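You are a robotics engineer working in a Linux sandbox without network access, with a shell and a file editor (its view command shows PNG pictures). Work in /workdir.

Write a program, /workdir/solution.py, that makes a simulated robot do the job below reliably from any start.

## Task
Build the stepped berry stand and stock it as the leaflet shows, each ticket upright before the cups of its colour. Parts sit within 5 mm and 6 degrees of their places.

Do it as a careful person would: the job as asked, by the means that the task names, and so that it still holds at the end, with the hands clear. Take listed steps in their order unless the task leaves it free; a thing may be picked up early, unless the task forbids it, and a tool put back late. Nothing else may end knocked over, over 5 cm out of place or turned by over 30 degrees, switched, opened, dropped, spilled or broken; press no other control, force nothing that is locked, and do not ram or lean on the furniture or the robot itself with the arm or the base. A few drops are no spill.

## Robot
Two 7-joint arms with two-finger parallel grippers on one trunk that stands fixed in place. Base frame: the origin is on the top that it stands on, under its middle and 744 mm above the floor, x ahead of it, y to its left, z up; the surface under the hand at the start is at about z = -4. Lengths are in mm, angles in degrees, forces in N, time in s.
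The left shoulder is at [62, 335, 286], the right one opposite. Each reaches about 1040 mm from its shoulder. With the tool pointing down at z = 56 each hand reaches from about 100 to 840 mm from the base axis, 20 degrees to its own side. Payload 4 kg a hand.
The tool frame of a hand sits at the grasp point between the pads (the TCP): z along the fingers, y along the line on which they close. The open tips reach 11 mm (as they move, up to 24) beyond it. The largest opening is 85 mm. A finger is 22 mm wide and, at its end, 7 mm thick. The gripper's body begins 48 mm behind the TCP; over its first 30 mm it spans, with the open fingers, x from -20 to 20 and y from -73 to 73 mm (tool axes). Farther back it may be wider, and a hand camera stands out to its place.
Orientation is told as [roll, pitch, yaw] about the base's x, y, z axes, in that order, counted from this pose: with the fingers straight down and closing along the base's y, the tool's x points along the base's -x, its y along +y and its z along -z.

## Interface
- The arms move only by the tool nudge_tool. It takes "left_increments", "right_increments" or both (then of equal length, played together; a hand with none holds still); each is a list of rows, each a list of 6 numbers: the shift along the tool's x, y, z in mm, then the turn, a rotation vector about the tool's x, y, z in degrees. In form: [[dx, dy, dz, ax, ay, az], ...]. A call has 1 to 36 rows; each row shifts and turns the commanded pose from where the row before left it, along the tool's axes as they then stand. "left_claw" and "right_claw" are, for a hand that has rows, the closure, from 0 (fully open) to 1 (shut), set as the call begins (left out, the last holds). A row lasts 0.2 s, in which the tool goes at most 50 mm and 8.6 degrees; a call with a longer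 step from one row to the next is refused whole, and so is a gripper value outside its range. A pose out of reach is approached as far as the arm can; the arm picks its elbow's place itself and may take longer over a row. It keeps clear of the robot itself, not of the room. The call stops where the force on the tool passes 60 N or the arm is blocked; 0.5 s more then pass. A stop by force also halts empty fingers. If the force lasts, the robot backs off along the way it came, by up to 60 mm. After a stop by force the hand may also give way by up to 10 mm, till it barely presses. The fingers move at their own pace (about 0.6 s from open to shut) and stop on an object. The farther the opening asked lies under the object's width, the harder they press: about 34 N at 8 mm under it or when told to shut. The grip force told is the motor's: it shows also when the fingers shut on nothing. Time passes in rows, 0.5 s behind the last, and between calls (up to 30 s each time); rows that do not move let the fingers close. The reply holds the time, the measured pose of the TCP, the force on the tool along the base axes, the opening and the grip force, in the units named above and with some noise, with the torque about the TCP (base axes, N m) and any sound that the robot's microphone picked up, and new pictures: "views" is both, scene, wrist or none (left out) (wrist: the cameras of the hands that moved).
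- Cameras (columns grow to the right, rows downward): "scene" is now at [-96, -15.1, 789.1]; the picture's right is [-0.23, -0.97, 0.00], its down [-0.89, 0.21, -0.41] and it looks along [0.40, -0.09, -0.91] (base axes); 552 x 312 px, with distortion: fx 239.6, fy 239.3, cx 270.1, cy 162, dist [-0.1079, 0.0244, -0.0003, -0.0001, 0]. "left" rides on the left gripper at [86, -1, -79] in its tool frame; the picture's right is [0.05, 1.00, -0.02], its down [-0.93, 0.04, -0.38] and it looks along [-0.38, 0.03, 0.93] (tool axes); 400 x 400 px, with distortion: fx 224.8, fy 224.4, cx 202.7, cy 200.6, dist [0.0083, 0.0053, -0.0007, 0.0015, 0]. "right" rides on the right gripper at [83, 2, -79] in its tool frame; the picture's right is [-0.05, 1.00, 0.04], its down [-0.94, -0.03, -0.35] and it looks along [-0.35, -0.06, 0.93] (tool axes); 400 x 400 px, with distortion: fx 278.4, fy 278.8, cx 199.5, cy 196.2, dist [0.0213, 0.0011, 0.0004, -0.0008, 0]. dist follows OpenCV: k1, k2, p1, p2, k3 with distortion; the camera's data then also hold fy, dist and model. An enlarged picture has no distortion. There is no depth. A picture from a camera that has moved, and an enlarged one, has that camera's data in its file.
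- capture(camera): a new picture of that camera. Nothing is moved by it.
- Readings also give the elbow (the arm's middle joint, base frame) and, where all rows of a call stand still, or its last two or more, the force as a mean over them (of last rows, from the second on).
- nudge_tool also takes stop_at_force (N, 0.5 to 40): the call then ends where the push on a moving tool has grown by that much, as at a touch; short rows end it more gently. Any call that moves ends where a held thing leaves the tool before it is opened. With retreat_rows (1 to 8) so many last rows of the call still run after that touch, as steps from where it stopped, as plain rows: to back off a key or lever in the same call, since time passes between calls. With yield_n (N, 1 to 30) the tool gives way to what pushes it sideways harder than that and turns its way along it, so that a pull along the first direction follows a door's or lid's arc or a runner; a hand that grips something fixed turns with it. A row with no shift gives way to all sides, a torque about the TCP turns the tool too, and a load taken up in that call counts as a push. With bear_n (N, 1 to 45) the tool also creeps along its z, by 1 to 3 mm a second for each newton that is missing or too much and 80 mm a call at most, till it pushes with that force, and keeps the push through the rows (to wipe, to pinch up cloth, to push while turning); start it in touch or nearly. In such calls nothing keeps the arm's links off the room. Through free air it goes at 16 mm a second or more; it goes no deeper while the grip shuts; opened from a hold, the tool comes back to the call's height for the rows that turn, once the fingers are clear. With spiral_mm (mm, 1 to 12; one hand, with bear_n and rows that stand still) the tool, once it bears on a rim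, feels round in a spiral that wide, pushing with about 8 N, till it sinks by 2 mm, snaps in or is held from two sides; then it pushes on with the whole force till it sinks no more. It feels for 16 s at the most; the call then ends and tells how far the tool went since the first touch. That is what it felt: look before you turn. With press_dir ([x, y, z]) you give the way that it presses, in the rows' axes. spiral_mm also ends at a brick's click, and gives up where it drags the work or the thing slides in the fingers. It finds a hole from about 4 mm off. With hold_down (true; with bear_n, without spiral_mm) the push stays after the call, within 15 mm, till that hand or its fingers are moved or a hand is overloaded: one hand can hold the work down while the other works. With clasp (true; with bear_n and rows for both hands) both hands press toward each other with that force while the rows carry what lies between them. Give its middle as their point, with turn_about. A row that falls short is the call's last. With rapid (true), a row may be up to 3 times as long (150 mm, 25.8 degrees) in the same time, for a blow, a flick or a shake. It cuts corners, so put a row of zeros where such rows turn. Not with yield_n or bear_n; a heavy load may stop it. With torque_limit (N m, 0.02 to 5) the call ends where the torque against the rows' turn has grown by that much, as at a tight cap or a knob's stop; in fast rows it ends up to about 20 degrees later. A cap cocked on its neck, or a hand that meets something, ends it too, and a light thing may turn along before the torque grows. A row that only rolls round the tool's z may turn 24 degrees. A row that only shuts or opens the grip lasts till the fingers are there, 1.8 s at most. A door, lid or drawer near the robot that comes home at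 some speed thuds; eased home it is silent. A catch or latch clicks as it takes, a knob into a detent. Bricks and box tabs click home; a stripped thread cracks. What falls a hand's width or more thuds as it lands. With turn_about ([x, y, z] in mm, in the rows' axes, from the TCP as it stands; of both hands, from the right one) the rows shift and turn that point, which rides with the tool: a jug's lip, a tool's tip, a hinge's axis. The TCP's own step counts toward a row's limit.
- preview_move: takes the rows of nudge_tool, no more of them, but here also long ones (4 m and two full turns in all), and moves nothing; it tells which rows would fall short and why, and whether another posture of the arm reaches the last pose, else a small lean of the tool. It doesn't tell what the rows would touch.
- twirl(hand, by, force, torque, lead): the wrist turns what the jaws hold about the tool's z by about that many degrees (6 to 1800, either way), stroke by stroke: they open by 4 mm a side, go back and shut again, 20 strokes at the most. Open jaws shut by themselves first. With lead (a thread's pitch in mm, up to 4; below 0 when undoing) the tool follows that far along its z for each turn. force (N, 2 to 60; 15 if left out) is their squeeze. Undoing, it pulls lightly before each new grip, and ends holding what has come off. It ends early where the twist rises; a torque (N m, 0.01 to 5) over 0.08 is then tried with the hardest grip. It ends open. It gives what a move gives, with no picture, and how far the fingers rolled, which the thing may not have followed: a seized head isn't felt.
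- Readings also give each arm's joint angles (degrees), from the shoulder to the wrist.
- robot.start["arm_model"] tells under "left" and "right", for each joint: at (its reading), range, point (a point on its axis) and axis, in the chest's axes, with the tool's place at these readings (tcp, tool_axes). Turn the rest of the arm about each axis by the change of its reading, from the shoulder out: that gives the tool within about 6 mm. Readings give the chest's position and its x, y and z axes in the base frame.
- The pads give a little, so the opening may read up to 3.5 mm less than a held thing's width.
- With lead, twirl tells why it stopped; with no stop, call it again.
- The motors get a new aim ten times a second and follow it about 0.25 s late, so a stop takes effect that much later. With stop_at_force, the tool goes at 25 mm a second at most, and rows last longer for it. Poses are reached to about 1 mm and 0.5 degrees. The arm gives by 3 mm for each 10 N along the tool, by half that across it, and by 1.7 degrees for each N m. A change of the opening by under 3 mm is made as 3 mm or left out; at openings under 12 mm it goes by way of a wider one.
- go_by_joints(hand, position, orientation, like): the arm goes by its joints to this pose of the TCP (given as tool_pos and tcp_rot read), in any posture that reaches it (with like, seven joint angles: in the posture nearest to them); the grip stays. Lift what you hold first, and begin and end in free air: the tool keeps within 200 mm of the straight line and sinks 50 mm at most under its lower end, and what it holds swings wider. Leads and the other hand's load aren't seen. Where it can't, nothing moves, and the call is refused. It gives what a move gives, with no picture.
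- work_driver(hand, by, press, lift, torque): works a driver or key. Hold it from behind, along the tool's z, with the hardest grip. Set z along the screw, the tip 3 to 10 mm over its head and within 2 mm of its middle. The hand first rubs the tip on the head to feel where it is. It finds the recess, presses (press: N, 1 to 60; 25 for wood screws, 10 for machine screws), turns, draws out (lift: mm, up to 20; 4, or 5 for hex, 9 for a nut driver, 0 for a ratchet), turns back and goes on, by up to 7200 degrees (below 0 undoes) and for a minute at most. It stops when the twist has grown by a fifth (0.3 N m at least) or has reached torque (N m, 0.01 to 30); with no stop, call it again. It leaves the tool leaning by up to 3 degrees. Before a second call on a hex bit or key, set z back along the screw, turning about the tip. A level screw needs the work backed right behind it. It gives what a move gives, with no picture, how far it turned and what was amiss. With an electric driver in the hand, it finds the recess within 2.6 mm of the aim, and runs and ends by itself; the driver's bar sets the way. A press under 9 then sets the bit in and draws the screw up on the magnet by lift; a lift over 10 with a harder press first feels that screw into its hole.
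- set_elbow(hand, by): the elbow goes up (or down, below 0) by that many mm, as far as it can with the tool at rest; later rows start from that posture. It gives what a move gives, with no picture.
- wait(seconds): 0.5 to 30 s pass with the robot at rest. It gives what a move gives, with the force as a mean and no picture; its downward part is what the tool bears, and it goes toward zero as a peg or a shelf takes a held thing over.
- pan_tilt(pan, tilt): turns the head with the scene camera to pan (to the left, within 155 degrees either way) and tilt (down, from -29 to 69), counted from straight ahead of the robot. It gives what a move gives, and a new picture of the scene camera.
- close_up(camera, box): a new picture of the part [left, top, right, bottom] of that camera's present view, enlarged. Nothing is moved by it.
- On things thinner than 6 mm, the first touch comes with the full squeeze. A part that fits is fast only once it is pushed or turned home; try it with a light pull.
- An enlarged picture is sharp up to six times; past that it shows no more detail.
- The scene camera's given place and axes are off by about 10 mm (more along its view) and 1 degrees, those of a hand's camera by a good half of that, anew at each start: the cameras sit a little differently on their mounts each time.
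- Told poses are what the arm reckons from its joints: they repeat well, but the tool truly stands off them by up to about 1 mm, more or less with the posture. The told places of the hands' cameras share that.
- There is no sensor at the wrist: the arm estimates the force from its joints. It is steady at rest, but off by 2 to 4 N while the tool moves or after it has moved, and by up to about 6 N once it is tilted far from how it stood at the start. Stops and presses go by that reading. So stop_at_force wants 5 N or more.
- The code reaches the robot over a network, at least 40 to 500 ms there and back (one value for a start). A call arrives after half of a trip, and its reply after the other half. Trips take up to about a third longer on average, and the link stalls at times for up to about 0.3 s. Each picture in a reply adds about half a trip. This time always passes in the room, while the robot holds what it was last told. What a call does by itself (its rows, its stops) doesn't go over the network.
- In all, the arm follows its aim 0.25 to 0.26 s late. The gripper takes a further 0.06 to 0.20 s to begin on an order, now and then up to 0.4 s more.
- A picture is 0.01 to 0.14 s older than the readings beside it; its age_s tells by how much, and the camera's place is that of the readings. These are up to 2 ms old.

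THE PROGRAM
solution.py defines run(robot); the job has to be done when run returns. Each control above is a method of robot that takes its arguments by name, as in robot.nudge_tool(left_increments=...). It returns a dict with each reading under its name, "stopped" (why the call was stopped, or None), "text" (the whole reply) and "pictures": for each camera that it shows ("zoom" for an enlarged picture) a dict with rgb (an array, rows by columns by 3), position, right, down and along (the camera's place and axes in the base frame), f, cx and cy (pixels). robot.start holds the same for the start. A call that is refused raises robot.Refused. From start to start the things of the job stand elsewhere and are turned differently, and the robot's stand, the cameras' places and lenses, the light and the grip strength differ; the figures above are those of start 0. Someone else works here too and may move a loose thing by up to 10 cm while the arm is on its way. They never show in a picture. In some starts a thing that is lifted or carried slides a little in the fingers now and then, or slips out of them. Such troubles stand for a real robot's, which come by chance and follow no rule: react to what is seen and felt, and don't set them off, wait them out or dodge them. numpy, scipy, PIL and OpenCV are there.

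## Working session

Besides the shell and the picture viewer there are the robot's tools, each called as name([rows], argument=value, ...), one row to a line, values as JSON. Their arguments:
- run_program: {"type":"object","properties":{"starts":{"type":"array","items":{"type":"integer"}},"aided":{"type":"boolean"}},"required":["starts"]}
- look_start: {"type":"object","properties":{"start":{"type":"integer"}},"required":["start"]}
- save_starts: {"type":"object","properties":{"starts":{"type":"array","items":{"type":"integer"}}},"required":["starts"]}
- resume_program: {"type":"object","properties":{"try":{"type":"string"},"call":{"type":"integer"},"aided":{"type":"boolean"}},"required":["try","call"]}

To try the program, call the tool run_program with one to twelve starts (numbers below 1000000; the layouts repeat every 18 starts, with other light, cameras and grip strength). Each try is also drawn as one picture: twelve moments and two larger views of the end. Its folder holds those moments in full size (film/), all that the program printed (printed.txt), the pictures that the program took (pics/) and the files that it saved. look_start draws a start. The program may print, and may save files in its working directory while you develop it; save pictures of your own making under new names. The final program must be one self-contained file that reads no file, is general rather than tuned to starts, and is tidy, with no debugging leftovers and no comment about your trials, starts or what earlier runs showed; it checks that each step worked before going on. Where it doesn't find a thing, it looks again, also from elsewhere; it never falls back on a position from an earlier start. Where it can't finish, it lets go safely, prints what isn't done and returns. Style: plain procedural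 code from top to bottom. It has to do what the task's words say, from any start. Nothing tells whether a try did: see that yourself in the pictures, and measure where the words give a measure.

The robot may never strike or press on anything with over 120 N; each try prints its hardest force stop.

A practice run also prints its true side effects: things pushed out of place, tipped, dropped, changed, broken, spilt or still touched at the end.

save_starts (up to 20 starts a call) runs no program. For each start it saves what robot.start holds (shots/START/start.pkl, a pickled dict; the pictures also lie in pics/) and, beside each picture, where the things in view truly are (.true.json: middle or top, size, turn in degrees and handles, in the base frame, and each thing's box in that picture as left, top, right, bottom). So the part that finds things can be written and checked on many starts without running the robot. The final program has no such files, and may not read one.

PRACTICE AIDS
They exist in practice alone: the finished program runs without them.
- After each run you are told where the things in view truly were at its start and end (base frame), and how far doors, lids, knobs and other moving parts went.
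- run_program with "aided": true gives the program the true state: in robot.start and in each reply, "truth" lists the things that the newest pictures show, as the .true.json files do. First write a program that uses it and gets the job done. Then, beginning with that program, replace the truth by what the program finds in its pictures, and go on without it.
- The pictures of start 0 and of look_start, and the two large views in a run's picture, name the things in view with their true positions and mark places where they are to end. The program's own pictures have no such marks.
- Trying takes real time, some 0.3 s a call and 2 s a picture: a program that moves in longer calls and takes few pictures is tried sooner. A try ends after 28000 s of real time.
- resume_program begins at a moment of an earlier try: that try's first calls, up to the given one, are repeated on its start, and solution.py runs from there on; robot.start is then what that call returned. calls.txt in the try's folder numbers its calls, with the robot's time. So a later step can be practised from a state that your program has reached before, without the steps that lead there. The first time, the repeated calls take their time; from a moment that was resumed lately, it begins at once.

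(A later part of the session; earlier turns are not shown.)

View /workdir/pics/c.png

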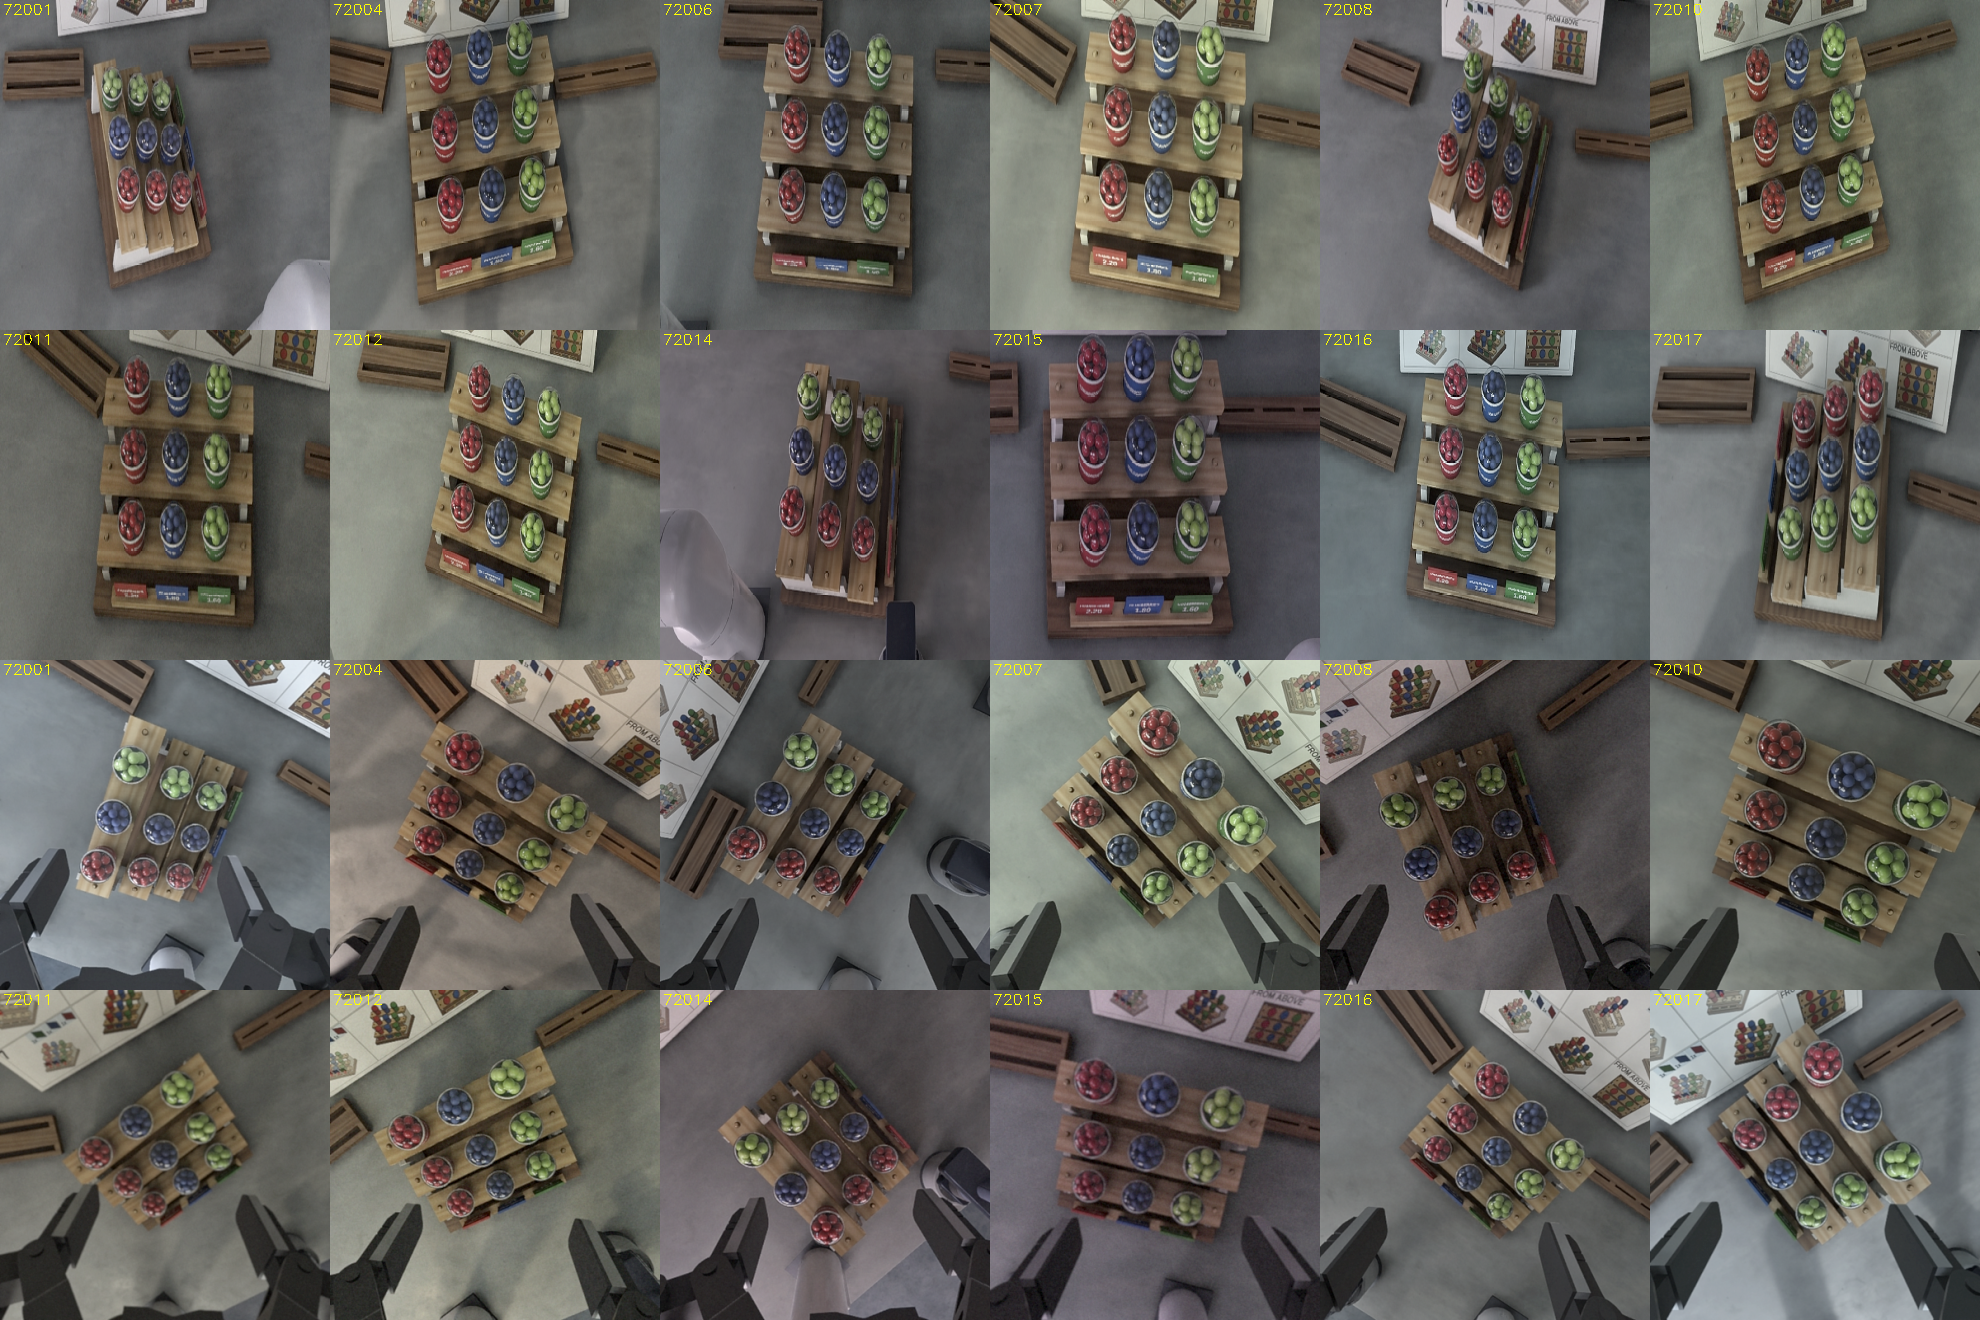

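View /workdir/runs/082_start72006/film.png

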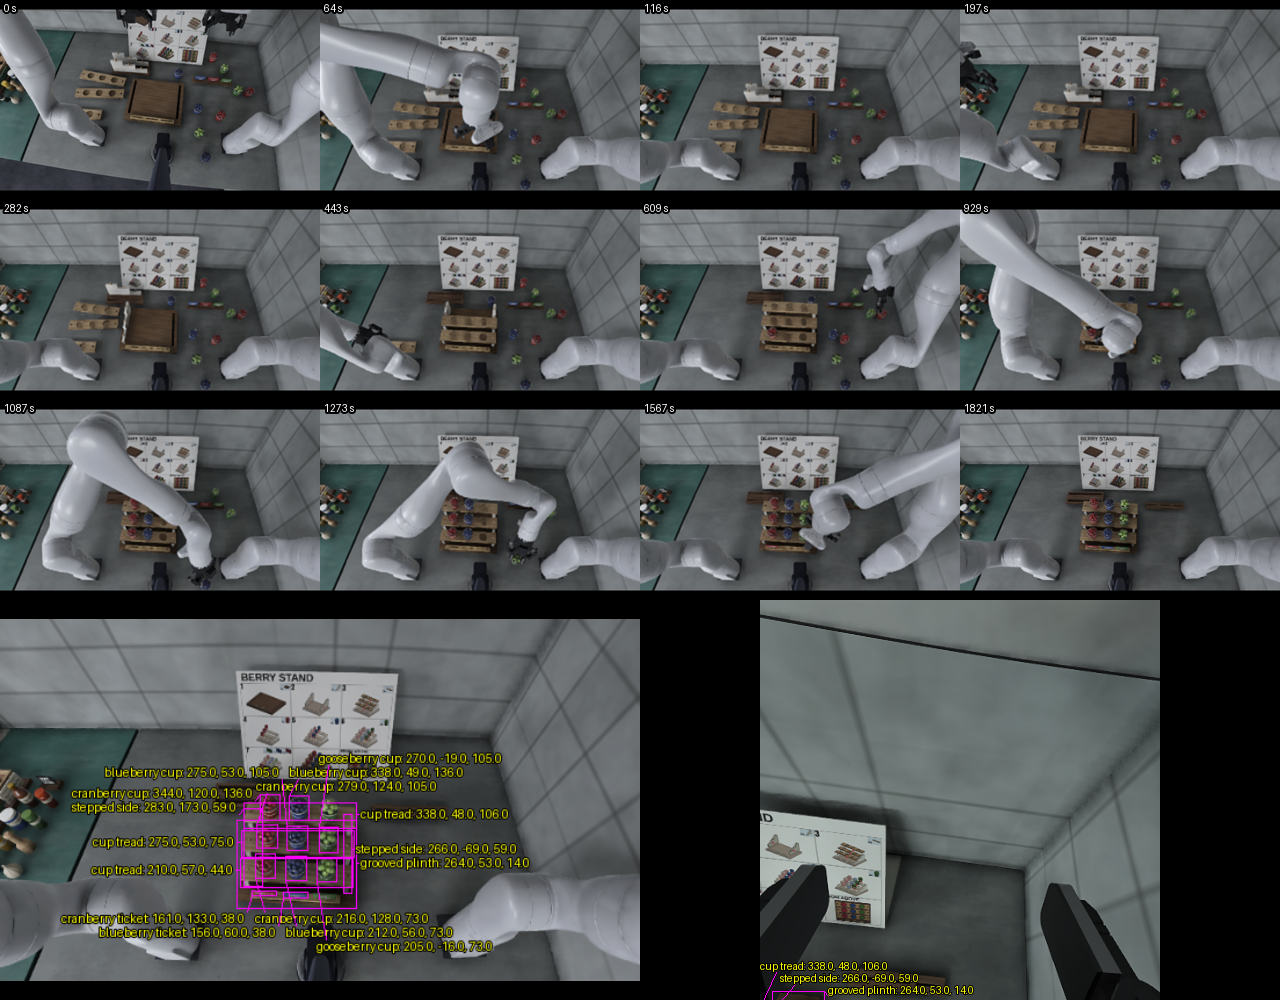

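```bash
cd /workdir && cmp solution.py runs/082_start72008/solution.py && cmp solution.py dev/final_v5.py && echo same; sed -n 1640,1690p solution.py; sed -n 2295,2343p solution.py; grep -n -i -E "#.*(start [0-9]|trial|run [0-9]|earlier run|debug)" solution.py | head
```

```text
same
    """Updates the place of the stand or of a slot from a close view; returns the share of its outline that was seen.

    The fit starts from the anchor, so that the errors of poor views do not add up.
    """
    shape = whole_stand(w) if base is w.plinth else base
    pose, support = refine(varied(w, things=loose(w)), [view], shape, base.anchor,
                           [1.2, 1.2, 1.2, 0.15, 0.15, 0.5], [8, 5, 3, 2, 2])
    if support < 0.25 or gap(pose, base.anchor)[0] > 5:
        return 0.0
    set_base(w, base, pose, 0.7)
    return support


def follow_stand(w):
    """Updates the stand's place with the scene camera if it has been moved a little; tells whether it was seen."""
    view, stand, world = overview(w), whole_stand(w), varied(w, things=loose(w))
    pose, support = refine(world, [view], stand, stand.pose, [8, 8, 0.1, 0.01, 0.01, 3], [14, 12, 8, 5, 3, 2, 2])
    seen = support > 0.55 and len(visible_edges(world, view, stand, pose)) > 60
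    if seen and sum(gap(pose, stand.anchor)) > 2:
        set_base(w, w.plinth, pose)
    return seen


def watch_stand(w, close):
    """Makes sure with the scene camera and a close view that the stand is still where it is thought to be."""
    seen = follow_stand(w)
    if check_base(w, close, w.plinth) < 0.55 and not seen:
        w.stand_lost = True
        raise Trouble("the stand is not seen where it was")


def check_loose(w, view, thing):
    """Updates the place of a thing that is about to be taken."""
    before = thing.pose
    spin = 0.01 if thing.kind == "cup" and tilt_of(before) < 10 else 2
    pose, support = locate(w, view, thing, [3, 3, 0.3, 0.1, 0.1, spin])
    if support > TRUST[thing.kind]:
        thing.pose = pose
    elif not find_upright(w, view, thing, (before[:3, 3], 130)):
        lose(w, thing)
    if thing.pose is None or gap(before, thing.pose)[0] > 7:
        raise Trouble(f"the {thing.name} is not where it was")


def check_lean(w, thing):
    """Measures how a thing that was put into a wide groove has come to lean."""
    views = close_views(w, middle_of(w, thing, thing.pose), 250, ALL_ROUND)
    if views:
        thing.pose = best_match(w, views, thing, thing.pose @ turn(X, np.arange(-40, 41, 10)), ANYHOW)[0]


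    if failures % 3 == 0 and seated(w):
        inspect_stand(w)


def build(w):
    """Works through the steps, trying each again after a mishap; tells whether the stand passed the last look."""
    failures, most_seated = 0, 0
    while failures < 14 and w.vain_searches < 4:
        try:
            if failures:
                regroup(w, failures)
            if open_steps(w):
                recover(w, open_steps(w)[0][0])
            if open_steps(w):
                do_step(w, *open_steps(w)[0])
            if len(seated(w)) > most_seated:
                failures, w.vain_searches, most_seated = 0, 0, len(seated(w))
            if not open_steps(w):
                inspect_stand(w)
                if not open_steps(w):
                    return True
                failures += 1
        except Trouble as trouble:
            print(f"Trying again: {trouble}.")
            failures += 1
    return False


def give_up(w):
    """Puts down what the hands hold, if need be on whatever is below, and takes the hands away."""
    for hand in HANDS:
        for way in (set_aside, lower_here, clear_hand):
            try:
                if w.held[hand] or way is clear_hand:
                    way(w, hand)
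            except Trouble as trouble:
                print(f"On freeing the {hand} hand: {trouble}.")


def run(robot):
    w = new_world(robot)
    if not survey(w):
        give_up(w)
        print("Not done: nothing has been built, because the table could not be surveyed.")
    elif build(w):
        print("The stand is built and stocked.")
    else:
        give_up(w)
        print("Not done:", ", ".join(name for name, _ in open_steps(w)) or "the last look at the stand")
```

View /workdir/runs/082_start72008/film.png

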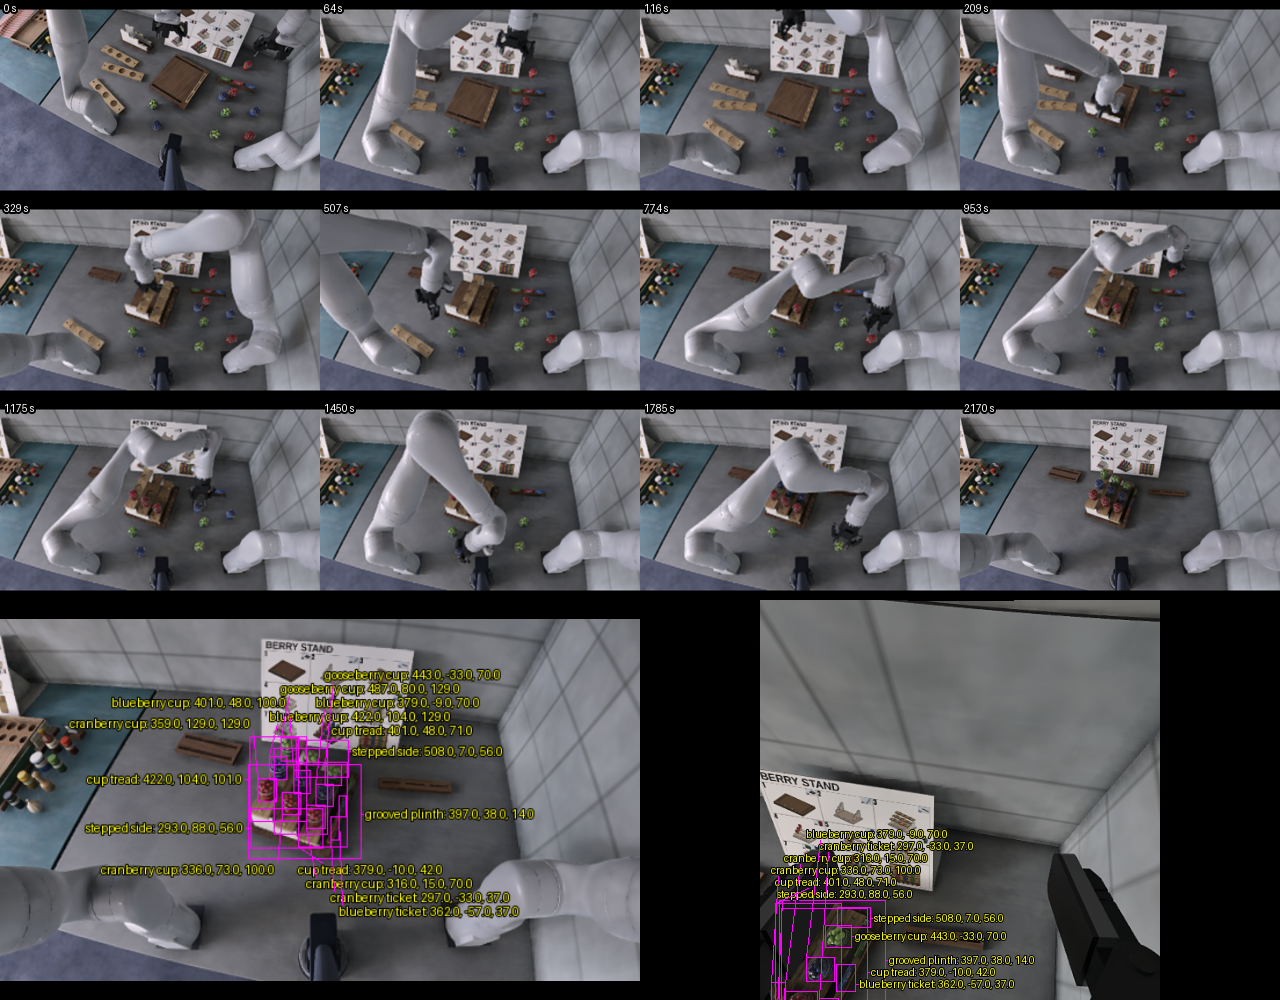

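```bash
cd /workdir && head -3 runs/082_start72008/calls.txt | cut -c1-160; grep -n -E "close_up|capture|pan_tilt" runs/082_start72008/calls.txt | cut -c1-130 | sed -n 20,95p; ls runs/082_start72008/pics | grep png | sed -n 1,12p
```

```text
1 8.0 s go_by_joints
2 9.1 s wait
3 10.3 s nudge_tool
60:60 117.1 s close_up
63:63 121.7 s close_up
66:66 125.3 s close_up
69:69 131.3 s close_up
72:72 135.1 s close_up
77:77 167.8 s close_up
80:80 174.6 s close_up
81:81 176.0 s close_up
84:84 185.1 s close_up
86:86 188.2 s close_up
88:88 190.8 s close_up
90:90 193.3 s close_up
93:93 198.1 s close_up
97:97 204.0 s close_up
98:98 204.2 s close_up
100:100 206.7 s close_up
104:104 211.8 s close_up
108:108 217.4 s close_up
112:112 224.4 s close_up
114:114 226.7 s close_up
116:116 229.4 s close_up
118:118 231.8 s close_up
121:121 236.5 s close_up
124:124 240.7 s close_up
125:125 240.9 s close_up
127:127 243.4 s close_up
131:131 248.4 s close_up
135:135 254.3 s close_up
138:138 263.6 s close_up
140:140 265.8 s close_up
142:142 268.4 s close_up
144:144 270.8 s close_up
147:147 275.5 s close_up
151:151 281.9 s close_up
152:152 282.3 s close_up
154:154 284.8 s close_up
158:158 289.9 s close_up
162:162 295.1 s close_up
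167:167 306.0 s close_up
169:169 308.0 s close_up
171:171 310.6 s close_up
173:173 313.0 s close_up
176:176 317.7 s close_up
180:180 326.3 s close_up
181:181 326.6 s close_up
183:183 329.2 s close_up
187:187 334.3 s close_up
191:191 339.8 s close_up
196:196 351.8 s close_up
198:198 353.8 s close_up
206:206 366.5 s close_up
209:209 373.1 s close_up
211:211 375.1 s close_up
213:213 377.7 s close_up
221:221 390.5 s close_up
222:222 390.9 s close_up
225:225 396.0 s close_up
228:228 402.1 s close_up
231:231 408.6 s close_up
234:234 414.6 s close_up
236:236 416.6 s close_up
238:238 419.1 s close_up
246:246 433.3 s close_up
249:249 438.3 s close_up
252:252 442.6 s close_up
255:255 447.9 s close_up
260:260 455.2 s close_up
261:261 455.8 s close_up
264:264 460.6 s close_up
267:267 466.9 s close_up
270:270 473.5 s close_up
273:273 478.8 s close_up
275:275 480.8 s close_up
277:277 483.3 s close_up
285:285 497.4 s close_up
286:286 497.7 s close_up
000_left.png
000_right.png
000_scene.png
009_scene.png
010_zoom.png
011_zoom.png
012_zoom.png
013_zoom.png
014_zoom.png
015_zoom.png
016_zoom.png
017_zoom.png
```

```bash
cd /workdir && python3 - <<'EOF'
import glob,os,cv2,numpy as np
fs=sorted(glob.glob('runs/082_start72008/pics/*_zoom.png'),key=lambda f:int(os.path.basename(f).split('_')[0]))
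fs=[f for f in fs if 195<=int(os.path.basename(f).split('_')[0])<=365]
ims=[]
for f in fs:
    im=cv2.resize(cv2.imread(f),(200,200),interpolation=cv2.INTER_AREA); im=(255*(im/255)**0.75).astype(np.uint8)
    cv2.putText(im,os.path.basename(f)[:3],(2,14),0,.5,(0,255,255)); ims.append(im)
while len(ims)%9: ims.append(ims[0]*0)
cv2.imwrite('pics/d.png',np.vstack([np.hstack(ims[i:i+9]) for i in range(0,len(ims),9)]))
EOF
grep -n "check_loose" solution.py; grep -n "^def locate" -A22 solution.py; grep -n "^TRUST" solution.py
```

```text
1671:def check_loose(w, view, thing):
1868:    check_loose(w, snap(w, hand), thing)
1978:    check_loose(w, view, thing)
2085:    check_loose(w, snap(w, plan.hand), plan.thing)
1053:def locate(w, view, thing, spread, axes=np.eye(4)):
1054-    """Pose and support of a thing that stands within a few spreads of where it is expected."""
1055-    middle = shift(*middle_of(w, thing, thing.pose)) @ axes
1056-    axis = np.argmax(spread[3:])
1057-    angles = np.linspace(-3, 3, 6 * int(np.ceil(spread[3 + axis] / 4)) + 1) * spread[3 + axis]
1058-    turns = middle @ turn(np.eye(3)[axis], angles) @ inverse(middle) @ thing.pose
1059-    steps = [np.arange(-round(1.5 * reach), round(1.5 * reach) + 1) * 2.5 * (reach > 1) for reach in spread[:3]]
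1060-    places = np.unique(np.stack(np.meshgrid(*steps), -1).reshape(-1, 3), axis=0) @ axes[:3, :3].T
1061-    expected = refine(w, [view], thing, thing.pose, spread, [4, 3, 2, 2], axes)
1062-    starts = [thing.pose] + search(w, view, thing, places, turns, 2.5, 3, 0.0)
1063-    best = max((settle(w, [view], thing, start, spread, axes) for start in starts), key=lambda pair: pair[1])
1064-    return best if best[1] > expected[1] + 0.06 else expected
1065-
1066-
1067-def find_and_size(w, view, thing, low, high, turns):
1068-    """Pose and scale of a large thing whose size is known only roughly."""
1069-    places = grid(low, high, 10, w.table + np.arange(-90, 91, 36))
1070-    starts = search(w, view, thing, places, turns, 13, 4, 0.7)
1071-    pose, trust = best_match(w, [view], thing, starts, [13, 13, 30, 0.2, 0.2, 5])
1072-    if trust < 0.6:
1073-        raise Trouble(f"the {thing.name} was not found")
1074-    eye = eye_of(w, view)
1075-    factor = (eye[2] - w.table) / (eye[2] - pose[2, 3])
55:TRUST = {"side": 0.45, "tread": 0.8, "cup": 0.4, "ticket": 0.5}
```

View /workdir/pics/d.png

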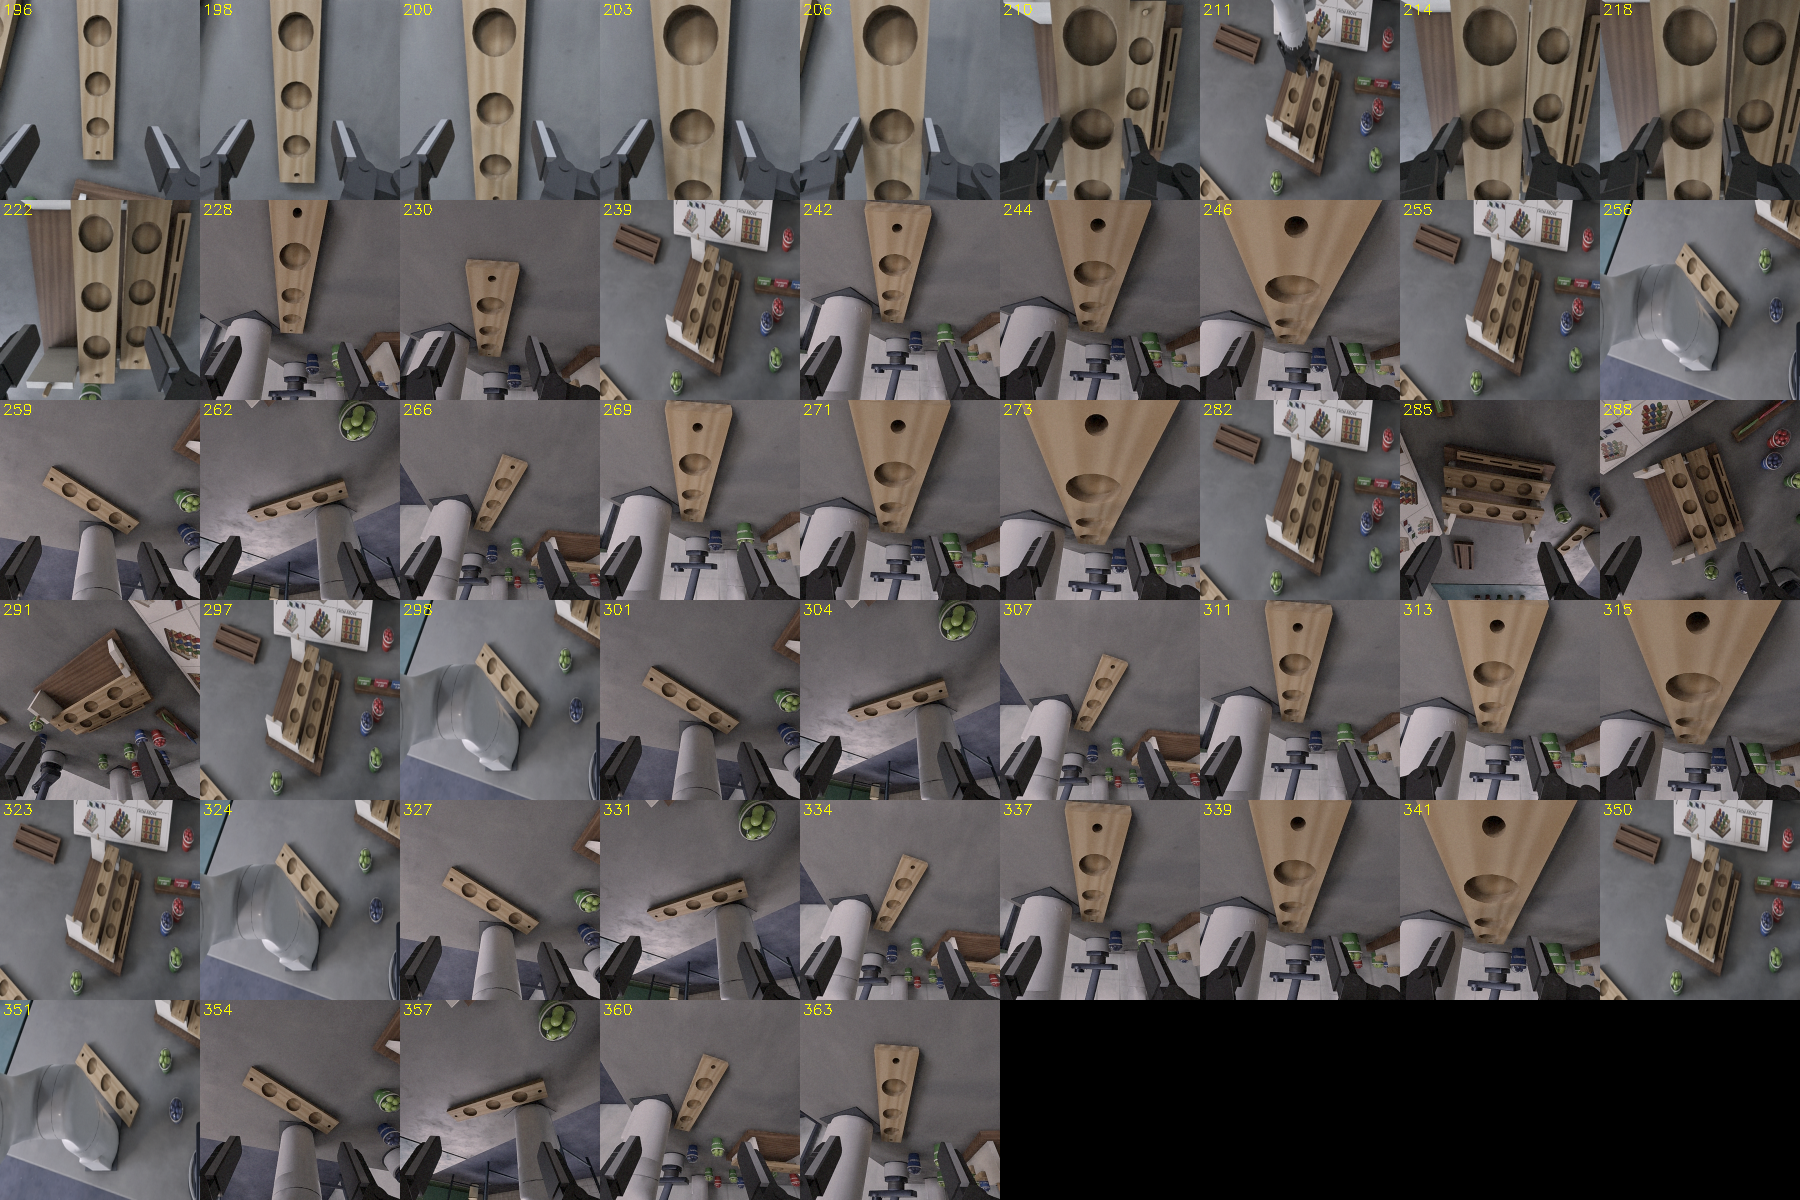

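```bash
cd /workdir && cat dev/off.py; cat dev/b.sh; sed -n 1855,1925p solution.py; sed -n 1965,2000p solution.py; sed -n 2070,2110p solution.py
```

```text
import sys,pickle;sys.path.insert(0,'/workdir')
import devsol as S
from devsol import *
np.set_printoptions(precision=2,suppress=True,linewidth=200)
def world(st):
    return SimpleNamespace(reading=st,arms={h:read_arm(st,h) for h in HANDS},correction={c:np.zeros(7) for c in HANDS+('scene',)},scale=1.0,things=[])
def mkview(w,p):
    P=shift(*p['position']);P[:3,:3]=Rotation.from_matrix(np.array([p['right'],p['down'],p['along']]).T).as_matrix()
    w.reading=p['read']
    return SimpleNamespace(camera=p['cam'],pose=P,focal=p['f'],middle=np.array([p['cx'],p['cy']]),image=p['rgb'].astype(np.float32),robot=np.vstack([arm_blocks(w,h) for h in HANDS]+[mast_blocks()]))
def draw(w,v,things,k=2):
    im=cv2.resize(np.clip(v.image,0,255).astype(np.uint8),None,fx=k,fy=k,interpolation=cv2.INTER_CUBIC)
    for t in things:
        e=visible_edges(w,v,t,t.pose)
        for u in project(lens_of(w,v)@sized(t.pose,w.scale),e[:,:3]):
            cv2.circle(im,tuple(int(round(x)) for x in ((u+.5)*k-.5)*8),7,(0,255,255),-1,cv2.LINE_AA,3)
    return im
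def sheet(ims,cols,out='/workdir/pics/a.png'):
    h=max(i.shape[0] for i in ims);wd=max(i.shape[1] for i in ims)
    W=np.zeros((h*((len(ims)+cols-1)//cols),wd*cols,3),np.uint8)
    for i,im in enumerate(ims): W[i//cols*h:i//cols*h+im.shape[0],i%cols*wd:i%cols*wd+im.shape[1]]=im
    cv2.imwrite(out,W[...,::-1])
COL={'cran':'red','blue':'blue','goos':'green'}
def from_truth(t):
    k=t['name'].split()[-1]
    return new_thing(k,shift(*t['centre'][:2],t['foot_top_z'][0])@turn(Z,t['yaw']),COL.get(t['name'][:4]))
def flat(x): return twist([x[0],x[1],x[2],0,0,x[3]])
import glob,os,time
def rundir(r): return sorted(glob.glob(f'/workdir/runs/{r}*'))[-1]
def calls(r): return sorted(int(os.path.basename(f)[1:5]) for f in glob.glob(rundir(r)+'/v*.pkl'))
_shape={}
def loadv(r,n):
    v,d=pickle.load(open(rundir(r)+'/v%04d.pkl'%n,'rb'))
    v=SimpleNamespace(**v);v.image=cv2.imdecode(v.image,1).astype(np.float32);w=SimpleNamespace(**d)
    for t in w.things:
        if t.name not in _shape: _shape[t.name]=new_thing(t.kind,None,t.colour)
        for k in('edges','spots','core','blocks'): setattr(t,k,getattr(_shape[t.name],k))
    w.plinth=w.things[0];w.held={h:None if i is None else w.things[i] for h,i in w.held.items()}
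    for h in HANDS:
        if w.held[h]: w.held[h].pose=tool_of(w,h)@w.hold[h]
    return w,v
def show(r,ns,cols=4,k=1,marks=True):
    ims=[]
    for n in ns:
        w,v=loadv(r,n);im=draw(w,v,[t for t in w.things if t.pose is not None and marks],k).copy()
        cv2.putText(im,str(n),(2,14),0,.5,(255,255,0));ims.append(im)
    sheet(ims,cols)
import builtins; print = S.print = builtins.print
def checkpoints(r): return sorted(int(os.path.basename(f)[1:5]) for f in glob.glob(rundir(r)+'/w*.pkl'))
def loadw(r,n=None):
    w=SimpleNamespace(**pickle.load(open(rundir(r)+'/w%04d.pkl'%(n if n and n>0 else checkpoints(r)[n or 0]),'rb')))
    for t in w.things:
        f=new_thing(t.kind,None,t.colour)
        for k,x in vars(f).items():
            if k in('edges','spots','core','blocks','misses') or not hasattr(t,k): setattr(t,k,x)
    return w
def chainplan(w,t,goals):
    t0=time.time();out=[];G=grips(w,t)
    for i in range(4):
        p=plan_fetch(w,[t],G,goals);d=p and gap(p.target,goals[0])[0]<1
        if not p:
            p=plan_shove(w,t)
            if not p: out.append('FAIL');break
            out.append('shove %s %d %s'%(p.hand[0],round(180-tilt_of(p.tool)),np.round(p.stroke[:2]))); t.pose=shift(*p.stroke)@t.pose; continue
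        out.append('%s w%d %d>%d %s'%(p.hand[0],p.grip.width,round(180-tilt_of(p.tool)),round(180-tilt_of(p.target@p.grip.pose)),'seat' if d else 'slot' if any(gap(p.target,s)[0]<1 for s in free_slots(w,t)) else 't%d'%round(tilt_of(p.target))))
        if d: break
        t.pose=p.target
    return ' | '.join(out),round(time.time()-t0)
def small(r,ns,cols=5,px=330,only=True,out='/workdir/pics/a.png'):
    ims=[]
    for n in ns:
        rr=r
        if isinstance(n,tuple): rr,n=n
        w,v=loadv(rr,n);held=[t for t in w.held.values() if t]
        im=draw(w,v,held if held and only else [t for t in w.things if t.pose is not None and t.colour],1)
        im=cv2.resize(im,(px,int(px*im.shape[0]/im.shape[1])),interpolation=cv2.INTER_AREA); im=(255*(im/255)**0.7).astype(np.uint8)
        cv2.putText(im,str(n),(2,14),0,.5,(255,255,0));ims.append(im)
    sheet(ims,cols,out)
#!/bin/bash
cd /workdir; cat src/*.py > dev/devsol.py; python3 -m py_compile dev/devsol.py
    glide(w, hand, tool_of(w, hand) @ shift(z=-60), 12)
    set_fingers(w, hand, 85)


def raise_load(w, hand, goal, pace, rest=1):
    nudge(w, hand, np.vstack([rows_between(tool_of(w, hand), goal, pace), np.zeros((rest, 6))]))
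    check_hold(w, hand)
    if gap(tool_of(w, hand), goal)[0] > 3:
        glide(w, hand, goal, pace)


def close_in(w, hand, thing, on_thing):
    """Takes the tool by sight and feel to a pose that is given in the thing's frame."""
    check_loose(w, snap(w, hand), thing)
    if feel(w, hand, thing.pose @ on_thing, 5):
        raise Trouble(f"the fingers met something beside the {thing.name}")


def last_look(w, hand, thing):
    """Updates the place of the thing between the fingers; returns the view."""
    view = snap(w, hand)
    pose, support = refine(w, [view], thing, thing.pose, [1.5, 1.5, 0.3, 0.1, 0.1, 1], [4, 3, 2, 2])
    if support > TRUST[thing.kind]:
        thing.pose = pose
    return view


def slide_on(w, hand, cup, on_cup, opening):
    """Narrows the fingers and then pushes them down over a cup's lid, step by step, until they are there or catch.

    Fingers that are held up short of the opening asked bite hard, so they are set anew until they stand no wider.
    Returns the hardest push that it took.
    """
    for spare in np.arange(0.45, -0.8, -0.03):
        set_fingers(w, hand, 0)
        if set_fingers(w, hand, opening + spare) < opening + 0.05:
            break
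    up = Z if tilt_of(cup.pose) < 45 else unit(cup.pose[2, :3] - on_cup[:3, 1] * (cup.pose @ on_cup)[2, 1])
    for height in (38, 30):
        close_in(w, hand, cup, shift(*height * up) @ on_cup)
    tool, up, margin, hardest = tool_of(w, hand), cup.pose[:3, :3] @ up, 6.0, 0.0
    unloaded = np.array(w.reading[hand + "_wrist_force"])
    for _ in range(36):
        rows = rows_between(tool, shift(*-up * np.clip(0.5 + margin / 4, 0.5, 1.8)) @ tool, 1.1)
        push = (nudge(w, hand, rows)[hand + "_wrist_force"] - unloaded) @ up
        margin, hardest = min(6 + 1.2 * w.reading[hand + "_grip_force"], 10.5) - push, max(hardest, push)
        if margin < 0 or (tool_of(w, hand) - cup.pose @ on_cup)[:3, 3] @ up < 3:
            break
    return hardest


def lifts_cup(w, hand, cup, grip, least):
    """Tells whether the cup comes along, held with the least force or more, when the fingers are raised a little."""
    view, tool, rim = last_look(w, hand, cup), tool_of(w, hand), CUP.rim * w.scale * Z
    cup.pose = shift(*-tool[:3, 1] * apply(inverse(view.tool) @ cup.pose, rim)[1]) @ cup.pose
    take_hold(w, hand, cup, grip, view.tool)
    grasp = w.grasp[hand]
    grasp.imprint = imprint(w, view, cup)
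    raise_load(w, hand, shift(z=6) @ tool, 6, 5)
    if length(apply(w.hold[hand], rim) - apply(grasp.hold, rim)) < 2 and grip_force(w, hand) >= least:
        return True
    glide(w, hand, tool, 3)
    w.held[hand], cup.pose = None, grasp.origin
    return False


def grip_cup(w, hand, cup, grip, on_cup):
    """Grips a cup as lightly as will hold it and tells whether it is held; its feel sets the next one's squeeze.

    Pads that keep catching on the lids are tacky, and hold with less force.
    """
        set_fingers(w, hand, grip.width - np.interp(w.strength, STRENGTHS, SQUEEZE))
    if w.reading[hand + "_width"] < grip.width + 2.5 and feels_load(w, hand):
        take_hold(w, hand, thing, grip, tool_of(w, hand))
    return w.held[hand] is thing


def pick(w, plan):
    thing, hand = plan.thing, plan.hand
    on_thing = inverse(thing.pose) @ plan.tool
    thing.misses[hand] += 1
    travel(w, other_hand(hand), PARKED)
    travel(w, hand, plan.joints)
    view = snap(w, hand)
    check_loose(w, view, thing)
    check_neighbours(w, view, thing, thing.pose[:3, 3])
    try:
        glide(w, hand, thing.pose @ on_thing @ shift(z=-60), 10, plan.grip.opening)
        if not (grip_cup if thing.kind == "cup" else grip_board)(w, hand, thing, plan.grip, on_thing):
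            raise Trouble(f"the fingers did not get hold of the {thing.name}")
    except Trouble:
        if not w.held[hand]:
            set_fingers(w, hand, plan.grip.opening)
            glide(w, hand, plan.tool @ shift(z=-HOVER), 12)
        raise
    origin = w.grasp[hand].origin
    if thing.sunk and gap(thing.rack, origin)[0] < 8:
        thing.rack = shift(*origin[:2, 3], thing.rack[2, 3]) @ turn(Z, yaw_of(origin))
    thing.sunk = 0
    raise_load(w, hand, shift(z=LIFT) @ origin @ inverse(w.grasp[hand].hold), 8)


def carry_over(w, hand, targets):
    """Takes the held thing above the handiest of the targets; returns that target and the view from there."""
    thing, grasp = w.held[hand], w.grasp[hand]
    for _ in range(4):
        if grasp.slid:
        return
    glide(w, hand, shift(z=30) @ rest @ inverse(w.hold[hand]), 8)
    check_hold(w, hand)
    glide(w, hand, shift(z=20) @ rest @ inverse(w.hold[hand]), 6)
    feel(w, hand, shift(z=-1.5) @ rest @ inverse(w.hold[hand]), 2.5)
    let_go(w, hand)
    thing.pose = rest
    if thing.kind == "ticket" and 5 < tilt_of(rest) < 20:
        thing.sunk = RACK.depth
        check_lean(w, thing)


def shove(w, plan):
    travel(w, other_hand(plan.hand), PARKED)
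    travel(w, plan.hand, plan.joints)
    check_loose(w, snap(w, plan.hand), plan.thing)
    glide(w, plan.hand, plan.tool @ shift(z=-60), 10, 0)
    touched, end = feel(w, plan.hand, plan.tool, 4), shift(*plan.stroke) @ plan.tool
    if plan.on_top:
        nudge(w, plan.hand, np.vstack([np.zeros((6, 6)), rows_between(plan.tool, end, 5)]), bear_n=9)
    elif not touched:
        feel(w, plan.hand, end, 4)
    lose(w, plan.thing)


def fetch(w, name, seat):
    """Picks up a thing of that name so that it can go into the seat, by way of a rest if need be; returns the hand."""
    choice = [thing for thing in loose(w) if thing.name == name and thing.pose is not None]
    if not choice:
        raise Trouble(f"no {name} was found")
    goals, options = goals_of(choice[0], w.plinth.pose @ seat), grips(w, choice[0])
    strays = [thing for thing in choice if thing.last_seen is not None]
    for _ in range(6):
        plan = plan_fetch(w, strays, options, goals) or plan_fetch(w, choice, options, goals)
        if not plan:
            break
        try:
            pick(w, plan)
        except Trouble:
            doubt(w, plan.thing)
            raise
```

```bash
cd /workdir && grep -n "^def " solution.py | sed -n 1,200p | awk -F'def ' '{printf "%s%s  ", $1, $2}' | sed 's/([^)]*):*//g' | fold -w 200; grep -n "^def refine" -A62 solution.py; grep -n "^def visible_edges" -A28 solution.py
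```

```text
76:varied  82:shift  88:turn  96:twist  103:rotation_vector  107:inverse  111:apply  118:length  122:unit  126:wrap  130:bearing  134:yaw_of  138:tilt_of  142:gap  147:between  155:chain  169:read_arm
  183:follow  196:postures  222:joint_room  230:block  236:rod  242:moved  248:within_blocks  255:oblong  259:circle  264:edge  274:moved_edges  279:solid_edges  293:ring_edges  298:plinth_shape  314:
side_shape  333:tread_shape  342:ticket_shape  349:slot_shape  358:cup_shape  369:leaflet_shape  376:new_thing  390:sized  394:middle_of  398:heights  403:resting  408:lies_flat  412:likenesses  417:m
isfit  425:tip_reach  431:hand_blocks  451:arm_blocks  460:mast_blocks  467:beads  481:block_distances  485:clearance  500:swollen  504:other_hand  508:part_blocks  513:surroundings):  517:own_column 
 522:hand_room):  529:limb_room):  542:lens  549:lens_of  553:eye_of  557:project  562:in_picture  566:sample  573:hidden  586:visible_edges  600:edge_pixels  607:find_steps  622:fit  656:call  669:to
ol_of  674:joints_of  678:nudge  684:set_fingers  688:grip_force  696:rows_between  704:glide  712:feel  718:carried_balls  725:posture_room  732:route  781:travel  804:best_postures):  825:visit  835
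:back_off  844:camera_pose  850:snap  867:snap_at  881:turn_head  885:stitched  899:panorama  907:grid  912:open_to  917:table_colour  932:balanced  940:pixels_per_mm  944:paint_map  964:outline_score
s  975:search  1010:refine):  1029:painted  1040:settle):  1045:best_match  1053:locate):  1067:find_and_size  1079:table_edge  1090:find_room  1109:free_places  1118:search_steps  1123:sharpened  113
0:find_upright  1150:unexplained  1161:fallen_poses  1170:rocked  1176:match_fallen  1195:lettering_up  1203:find_missing  1213:look_at  1222:close_views  1236:plinth_views  1255:pad_edges  1262:calib
rate  1290:patrol  1298:find_parts  1307:read_leaflet  1325:measure_strength  1332:begin_afresh  1341:survey  1370:new_grip  1380:low_grip  1385:grips  1426:best_approach  1450:best_pick  1454:best_pl
ace  1458:plan_transfer  1478:on_table  1483:free_rests  1496:free_slots  1504:rest_choices  1520:seating  1525:plan_relay  1545:plan_fetch  1557:pushing_tools  1570:plan_shove  1597:seated  1601:loos
e  1605:lose  1609:doubt  1616:whole_stand  1626:set_base  1635:overview  1639:check_base  1653:follow_stand  1663:watch_stand  1671:check_loose  1684:check_lean  1691:check_neighbours  1710:check_sea
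t  1727:texture  1734:imprint  1745:track_cup  1775:ends_in_place  1785:track_board  1802:feels_load  1806:check_hold  1821:measure_slide  1844:take_hold  1851:let_go  1859:raise_load  1866:close_in  
1873:last_look  1882:slide_on  1906:lifts_cup  1921:grip_cup  1946:pinch  1955:grip_board  1971:pick  1996:carry_over  2013:goals_of  2018:sinks_in  2033:insert  2063:put_down  2082:shove  2095:fetch 
 2125:set_aside  2138:lower_here  2146:clear_hand  2159:clear_hands  2164:find_stand  2174:sightings  2187:examine  2204:find_lost  2216:recover  2230:inspect_stand  2247:new_world  2259:open_steps  2
272:do_step  2282:regroup  2299:build  1010:def refine(w, views, thing, pose, spread, reaches, axes=np.eye(4)):
1011-    """The thing's pose fitted to the views, and the share of its outline that they show.
1012-
1013-    The spread holds the leeway along and about the given axes.
1014-    """
1015-    support = 0.0
1016-    for stage in (reaches[:-1], reaches[-2:]):
1017-        sights = [(view, edges) for view in views if len(edges := visible_edges(w, view, thing, pose)) > 11]
1018-        if not sights:
1019-            return pose, 0.0
1020-        middle = shift(*middle_of(w, thing, pose)) @ axes
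1021-        before = np.array([lens_of(w, view) @ middle for view, _ in sights])
1022-        after = sized(inverse(middle) @ pose, w.scale)
1023-        values, _, shares = fit(sights, lambda v: before @ twist(v) @ after, spread, stage)
1024-        pose = middle @ twist(values) @ inverse(middle) @ pose
1025-        support = np.average(shares, weights=[len(edges) for _, edges in sights])
1026-    return pose, support
1027-
1028-
1029-def painted(w, views, thing, pose):
1030-    """Share of the thing's spots that show its paint; those behind other parts or on the robot's mast cannot."""
1031-    shown, blocks = [0.7], np.vstack([part_blocks(w, [thing]), swollen(mast_blocks()[1:-1], 14)])
1032-    for view in views:
1033-        spots = apply(sized(pose, w.scale), thing.spots)
1034-        spots = spots[open_to(w, view, spots)]
1035-        paint = sample(paint_map(w, view, thing.paint), project(lens_of(w, view), spots))
1036-        shown += list(paint * ~hidden(spots, eye_of(w, view), blocks, -3))
1037-    return np.mean(shown)
1038-
1039-
1040-def settle(w, views, thing, start, spread, axes=np.eye(4)):
1041-    reach = int(np.clip(max(spread[:2]) * views[0].focal / length(eye_of(w, views[0]) - start[:3, 3]), 4, 12))
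1042-    return refine(w, views, thing, start, spread, [reach, reach] + [reach, 7, 5] * (spread is ANYHOW) + [3, 2, 2], axes)
1043-
1044-
1045-def best_match(w, views, thing, starts, spread):
1046-    """The best of the fits from several starting poses, and the trust that its outline and paint deserve."""
1047-    fits = [settle(w, views, thing, start, spread) for start in starts]
1048-    fits = [(pose, support * min(1.0, painted(w, views, thing, pose) / 0.65) - 0.08 * (tilt_of(pose) > 110))
1049-            for pose, support in fits]
1050-    return max(fits, key=lambda pair: pair[1], default=(None, 0.0))
1051-
1052-
1053-def locate(w, view, thing, spread, axes=np.eye(4)):
1054-    """Pose and support of a thing that stands within a few spreads of where it is expected."""
1055-    middle = shift(*middle_of(w, thing, thing.pose)) @ axes
1056-    axis = np.argmax(spread[3:])
1057-    angles = np.linspace(-3, 3, 6 * int(np.ceil(spread[3 + axis] / 4)) + 1) * spread[3 + axis]
1058-    turns = middle @ turn(np.eye(3)[axis], angles) @ inverse(middle) @ thing.pose
1059-    steps = [np.arange(-round(1.5 * reach), round(1.5 * reach) + 1) * 2.5 * (reach > 1) for reach in spread[:3]]
1060-    places = np.unique(np.stack(np.meshgrid(*steps), -1).reshape(-1, 3), axis=0) @ axes[:3, :3].T
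1061-    expected = refine(w, [view], thing, thing.pose, spread, [4, 3, 2, 2], axes)
1062-    starts = [thing.pose] + search(w, view, thing, places, turns, 2.5, 3, 0.0)
1063-    best = max((settle(w, [view], thing, start, spread, axes) for start in starts), key=lambda pair: pair[1])
1064-    return best if best[1] > expected[1] + 0.06 else expected
1065-
1066-
1067-def find_and_size(w, view, thing, low, high, turns):
1068-    """Pose and scale of a large thing whose size is known only roughly."""
1069-    places = grid(low, high, 10, w.table + np.arange(-90, 91, 36))
1070-    starts = search(w, view, thing, places, turns, 13, 4, 0.7)
1071-    pose, trust = best_match(w, [view], thing, starts, [13, 13, 30, 0.2, 0.2, 5])
1072-    if trust < 0.6:
586:def visible_edges(w, view, thing, pose):
587-    """The edge samples that the view should show: the thing's outline, or its face's where a thin part lies flat."""
588-    eye, placed = eye_of(w, view), sized(pose, w.scale)
589-    own_eye = apply(inverse(placed), eye)
590-    rays = unit(own_eye - thing.edges[:, :3])
591-    along, inner, outer = np.einsum("ni,nji->jn", rays, thing.edges[:, 3:12].reshape(-1, 3, 3))
592-    outline = np.abs(thing.edges[:, 7]) > 0.99 if lies_flat(thing, pose) else outer <= 0
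593-    edges = thing.edges[outline & (inner > 0) & (np.abs(along) < 0.96) & (thing.edges[:, 2] >= thing.sunk)]
594-    edges = edges[in_picture(view, project(lens_of(w, view) @ placed, edges[:, :3]))]
595-    points = apply(placed, edges[:, :3])
596-    return edges[~(hidden(edges[:, :3], own_eye, thing.core, -0.15) | hidden(points, eye, view.robot, 1.5)
597-                   | hidden(points, eye, part_blocks(w, [thing]), -0.3))]
598-
599-
600-def edge_pixels(matrix, edges):
601-    """Pixels of edge samples and the directions from them into their faces."""
602-    pixels = project(matrix, edges[:, :3])
603-    along = unit(project(matrix, edges[:, :3] + 0.2 * edges[:, 3:6]) - pixels)
604-    return pixels, along[..., ::-1] * [1, -1]
605-
606-
607-def find_steps(view, pixels, inward, tints, reach):
608-    """Offset and strength of the colour step nearest to each expected edge point."""
609-    offsets = np.arange(-reach - 3, reach + 3.01, 0.5)
610-    sideways = inward[:, None, None, ::-1] * [1, -1] * np.array([-1.5, -0.5, 0.5, 1.5])[:, None]
611-    across = pixels[:, None, None] + inward[:, None, None] * offsets[:, None, None]
612-    colours = sample(view.image, across + sideways).mean(2)
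613-    slope = ndimage.gaussian_filter1d((colours * tints[:, None]).sum(-1), 1.8, axis=1, order=1) * 2
614-    slope /= colours.mean((1, 2))[:, None] + 15
```

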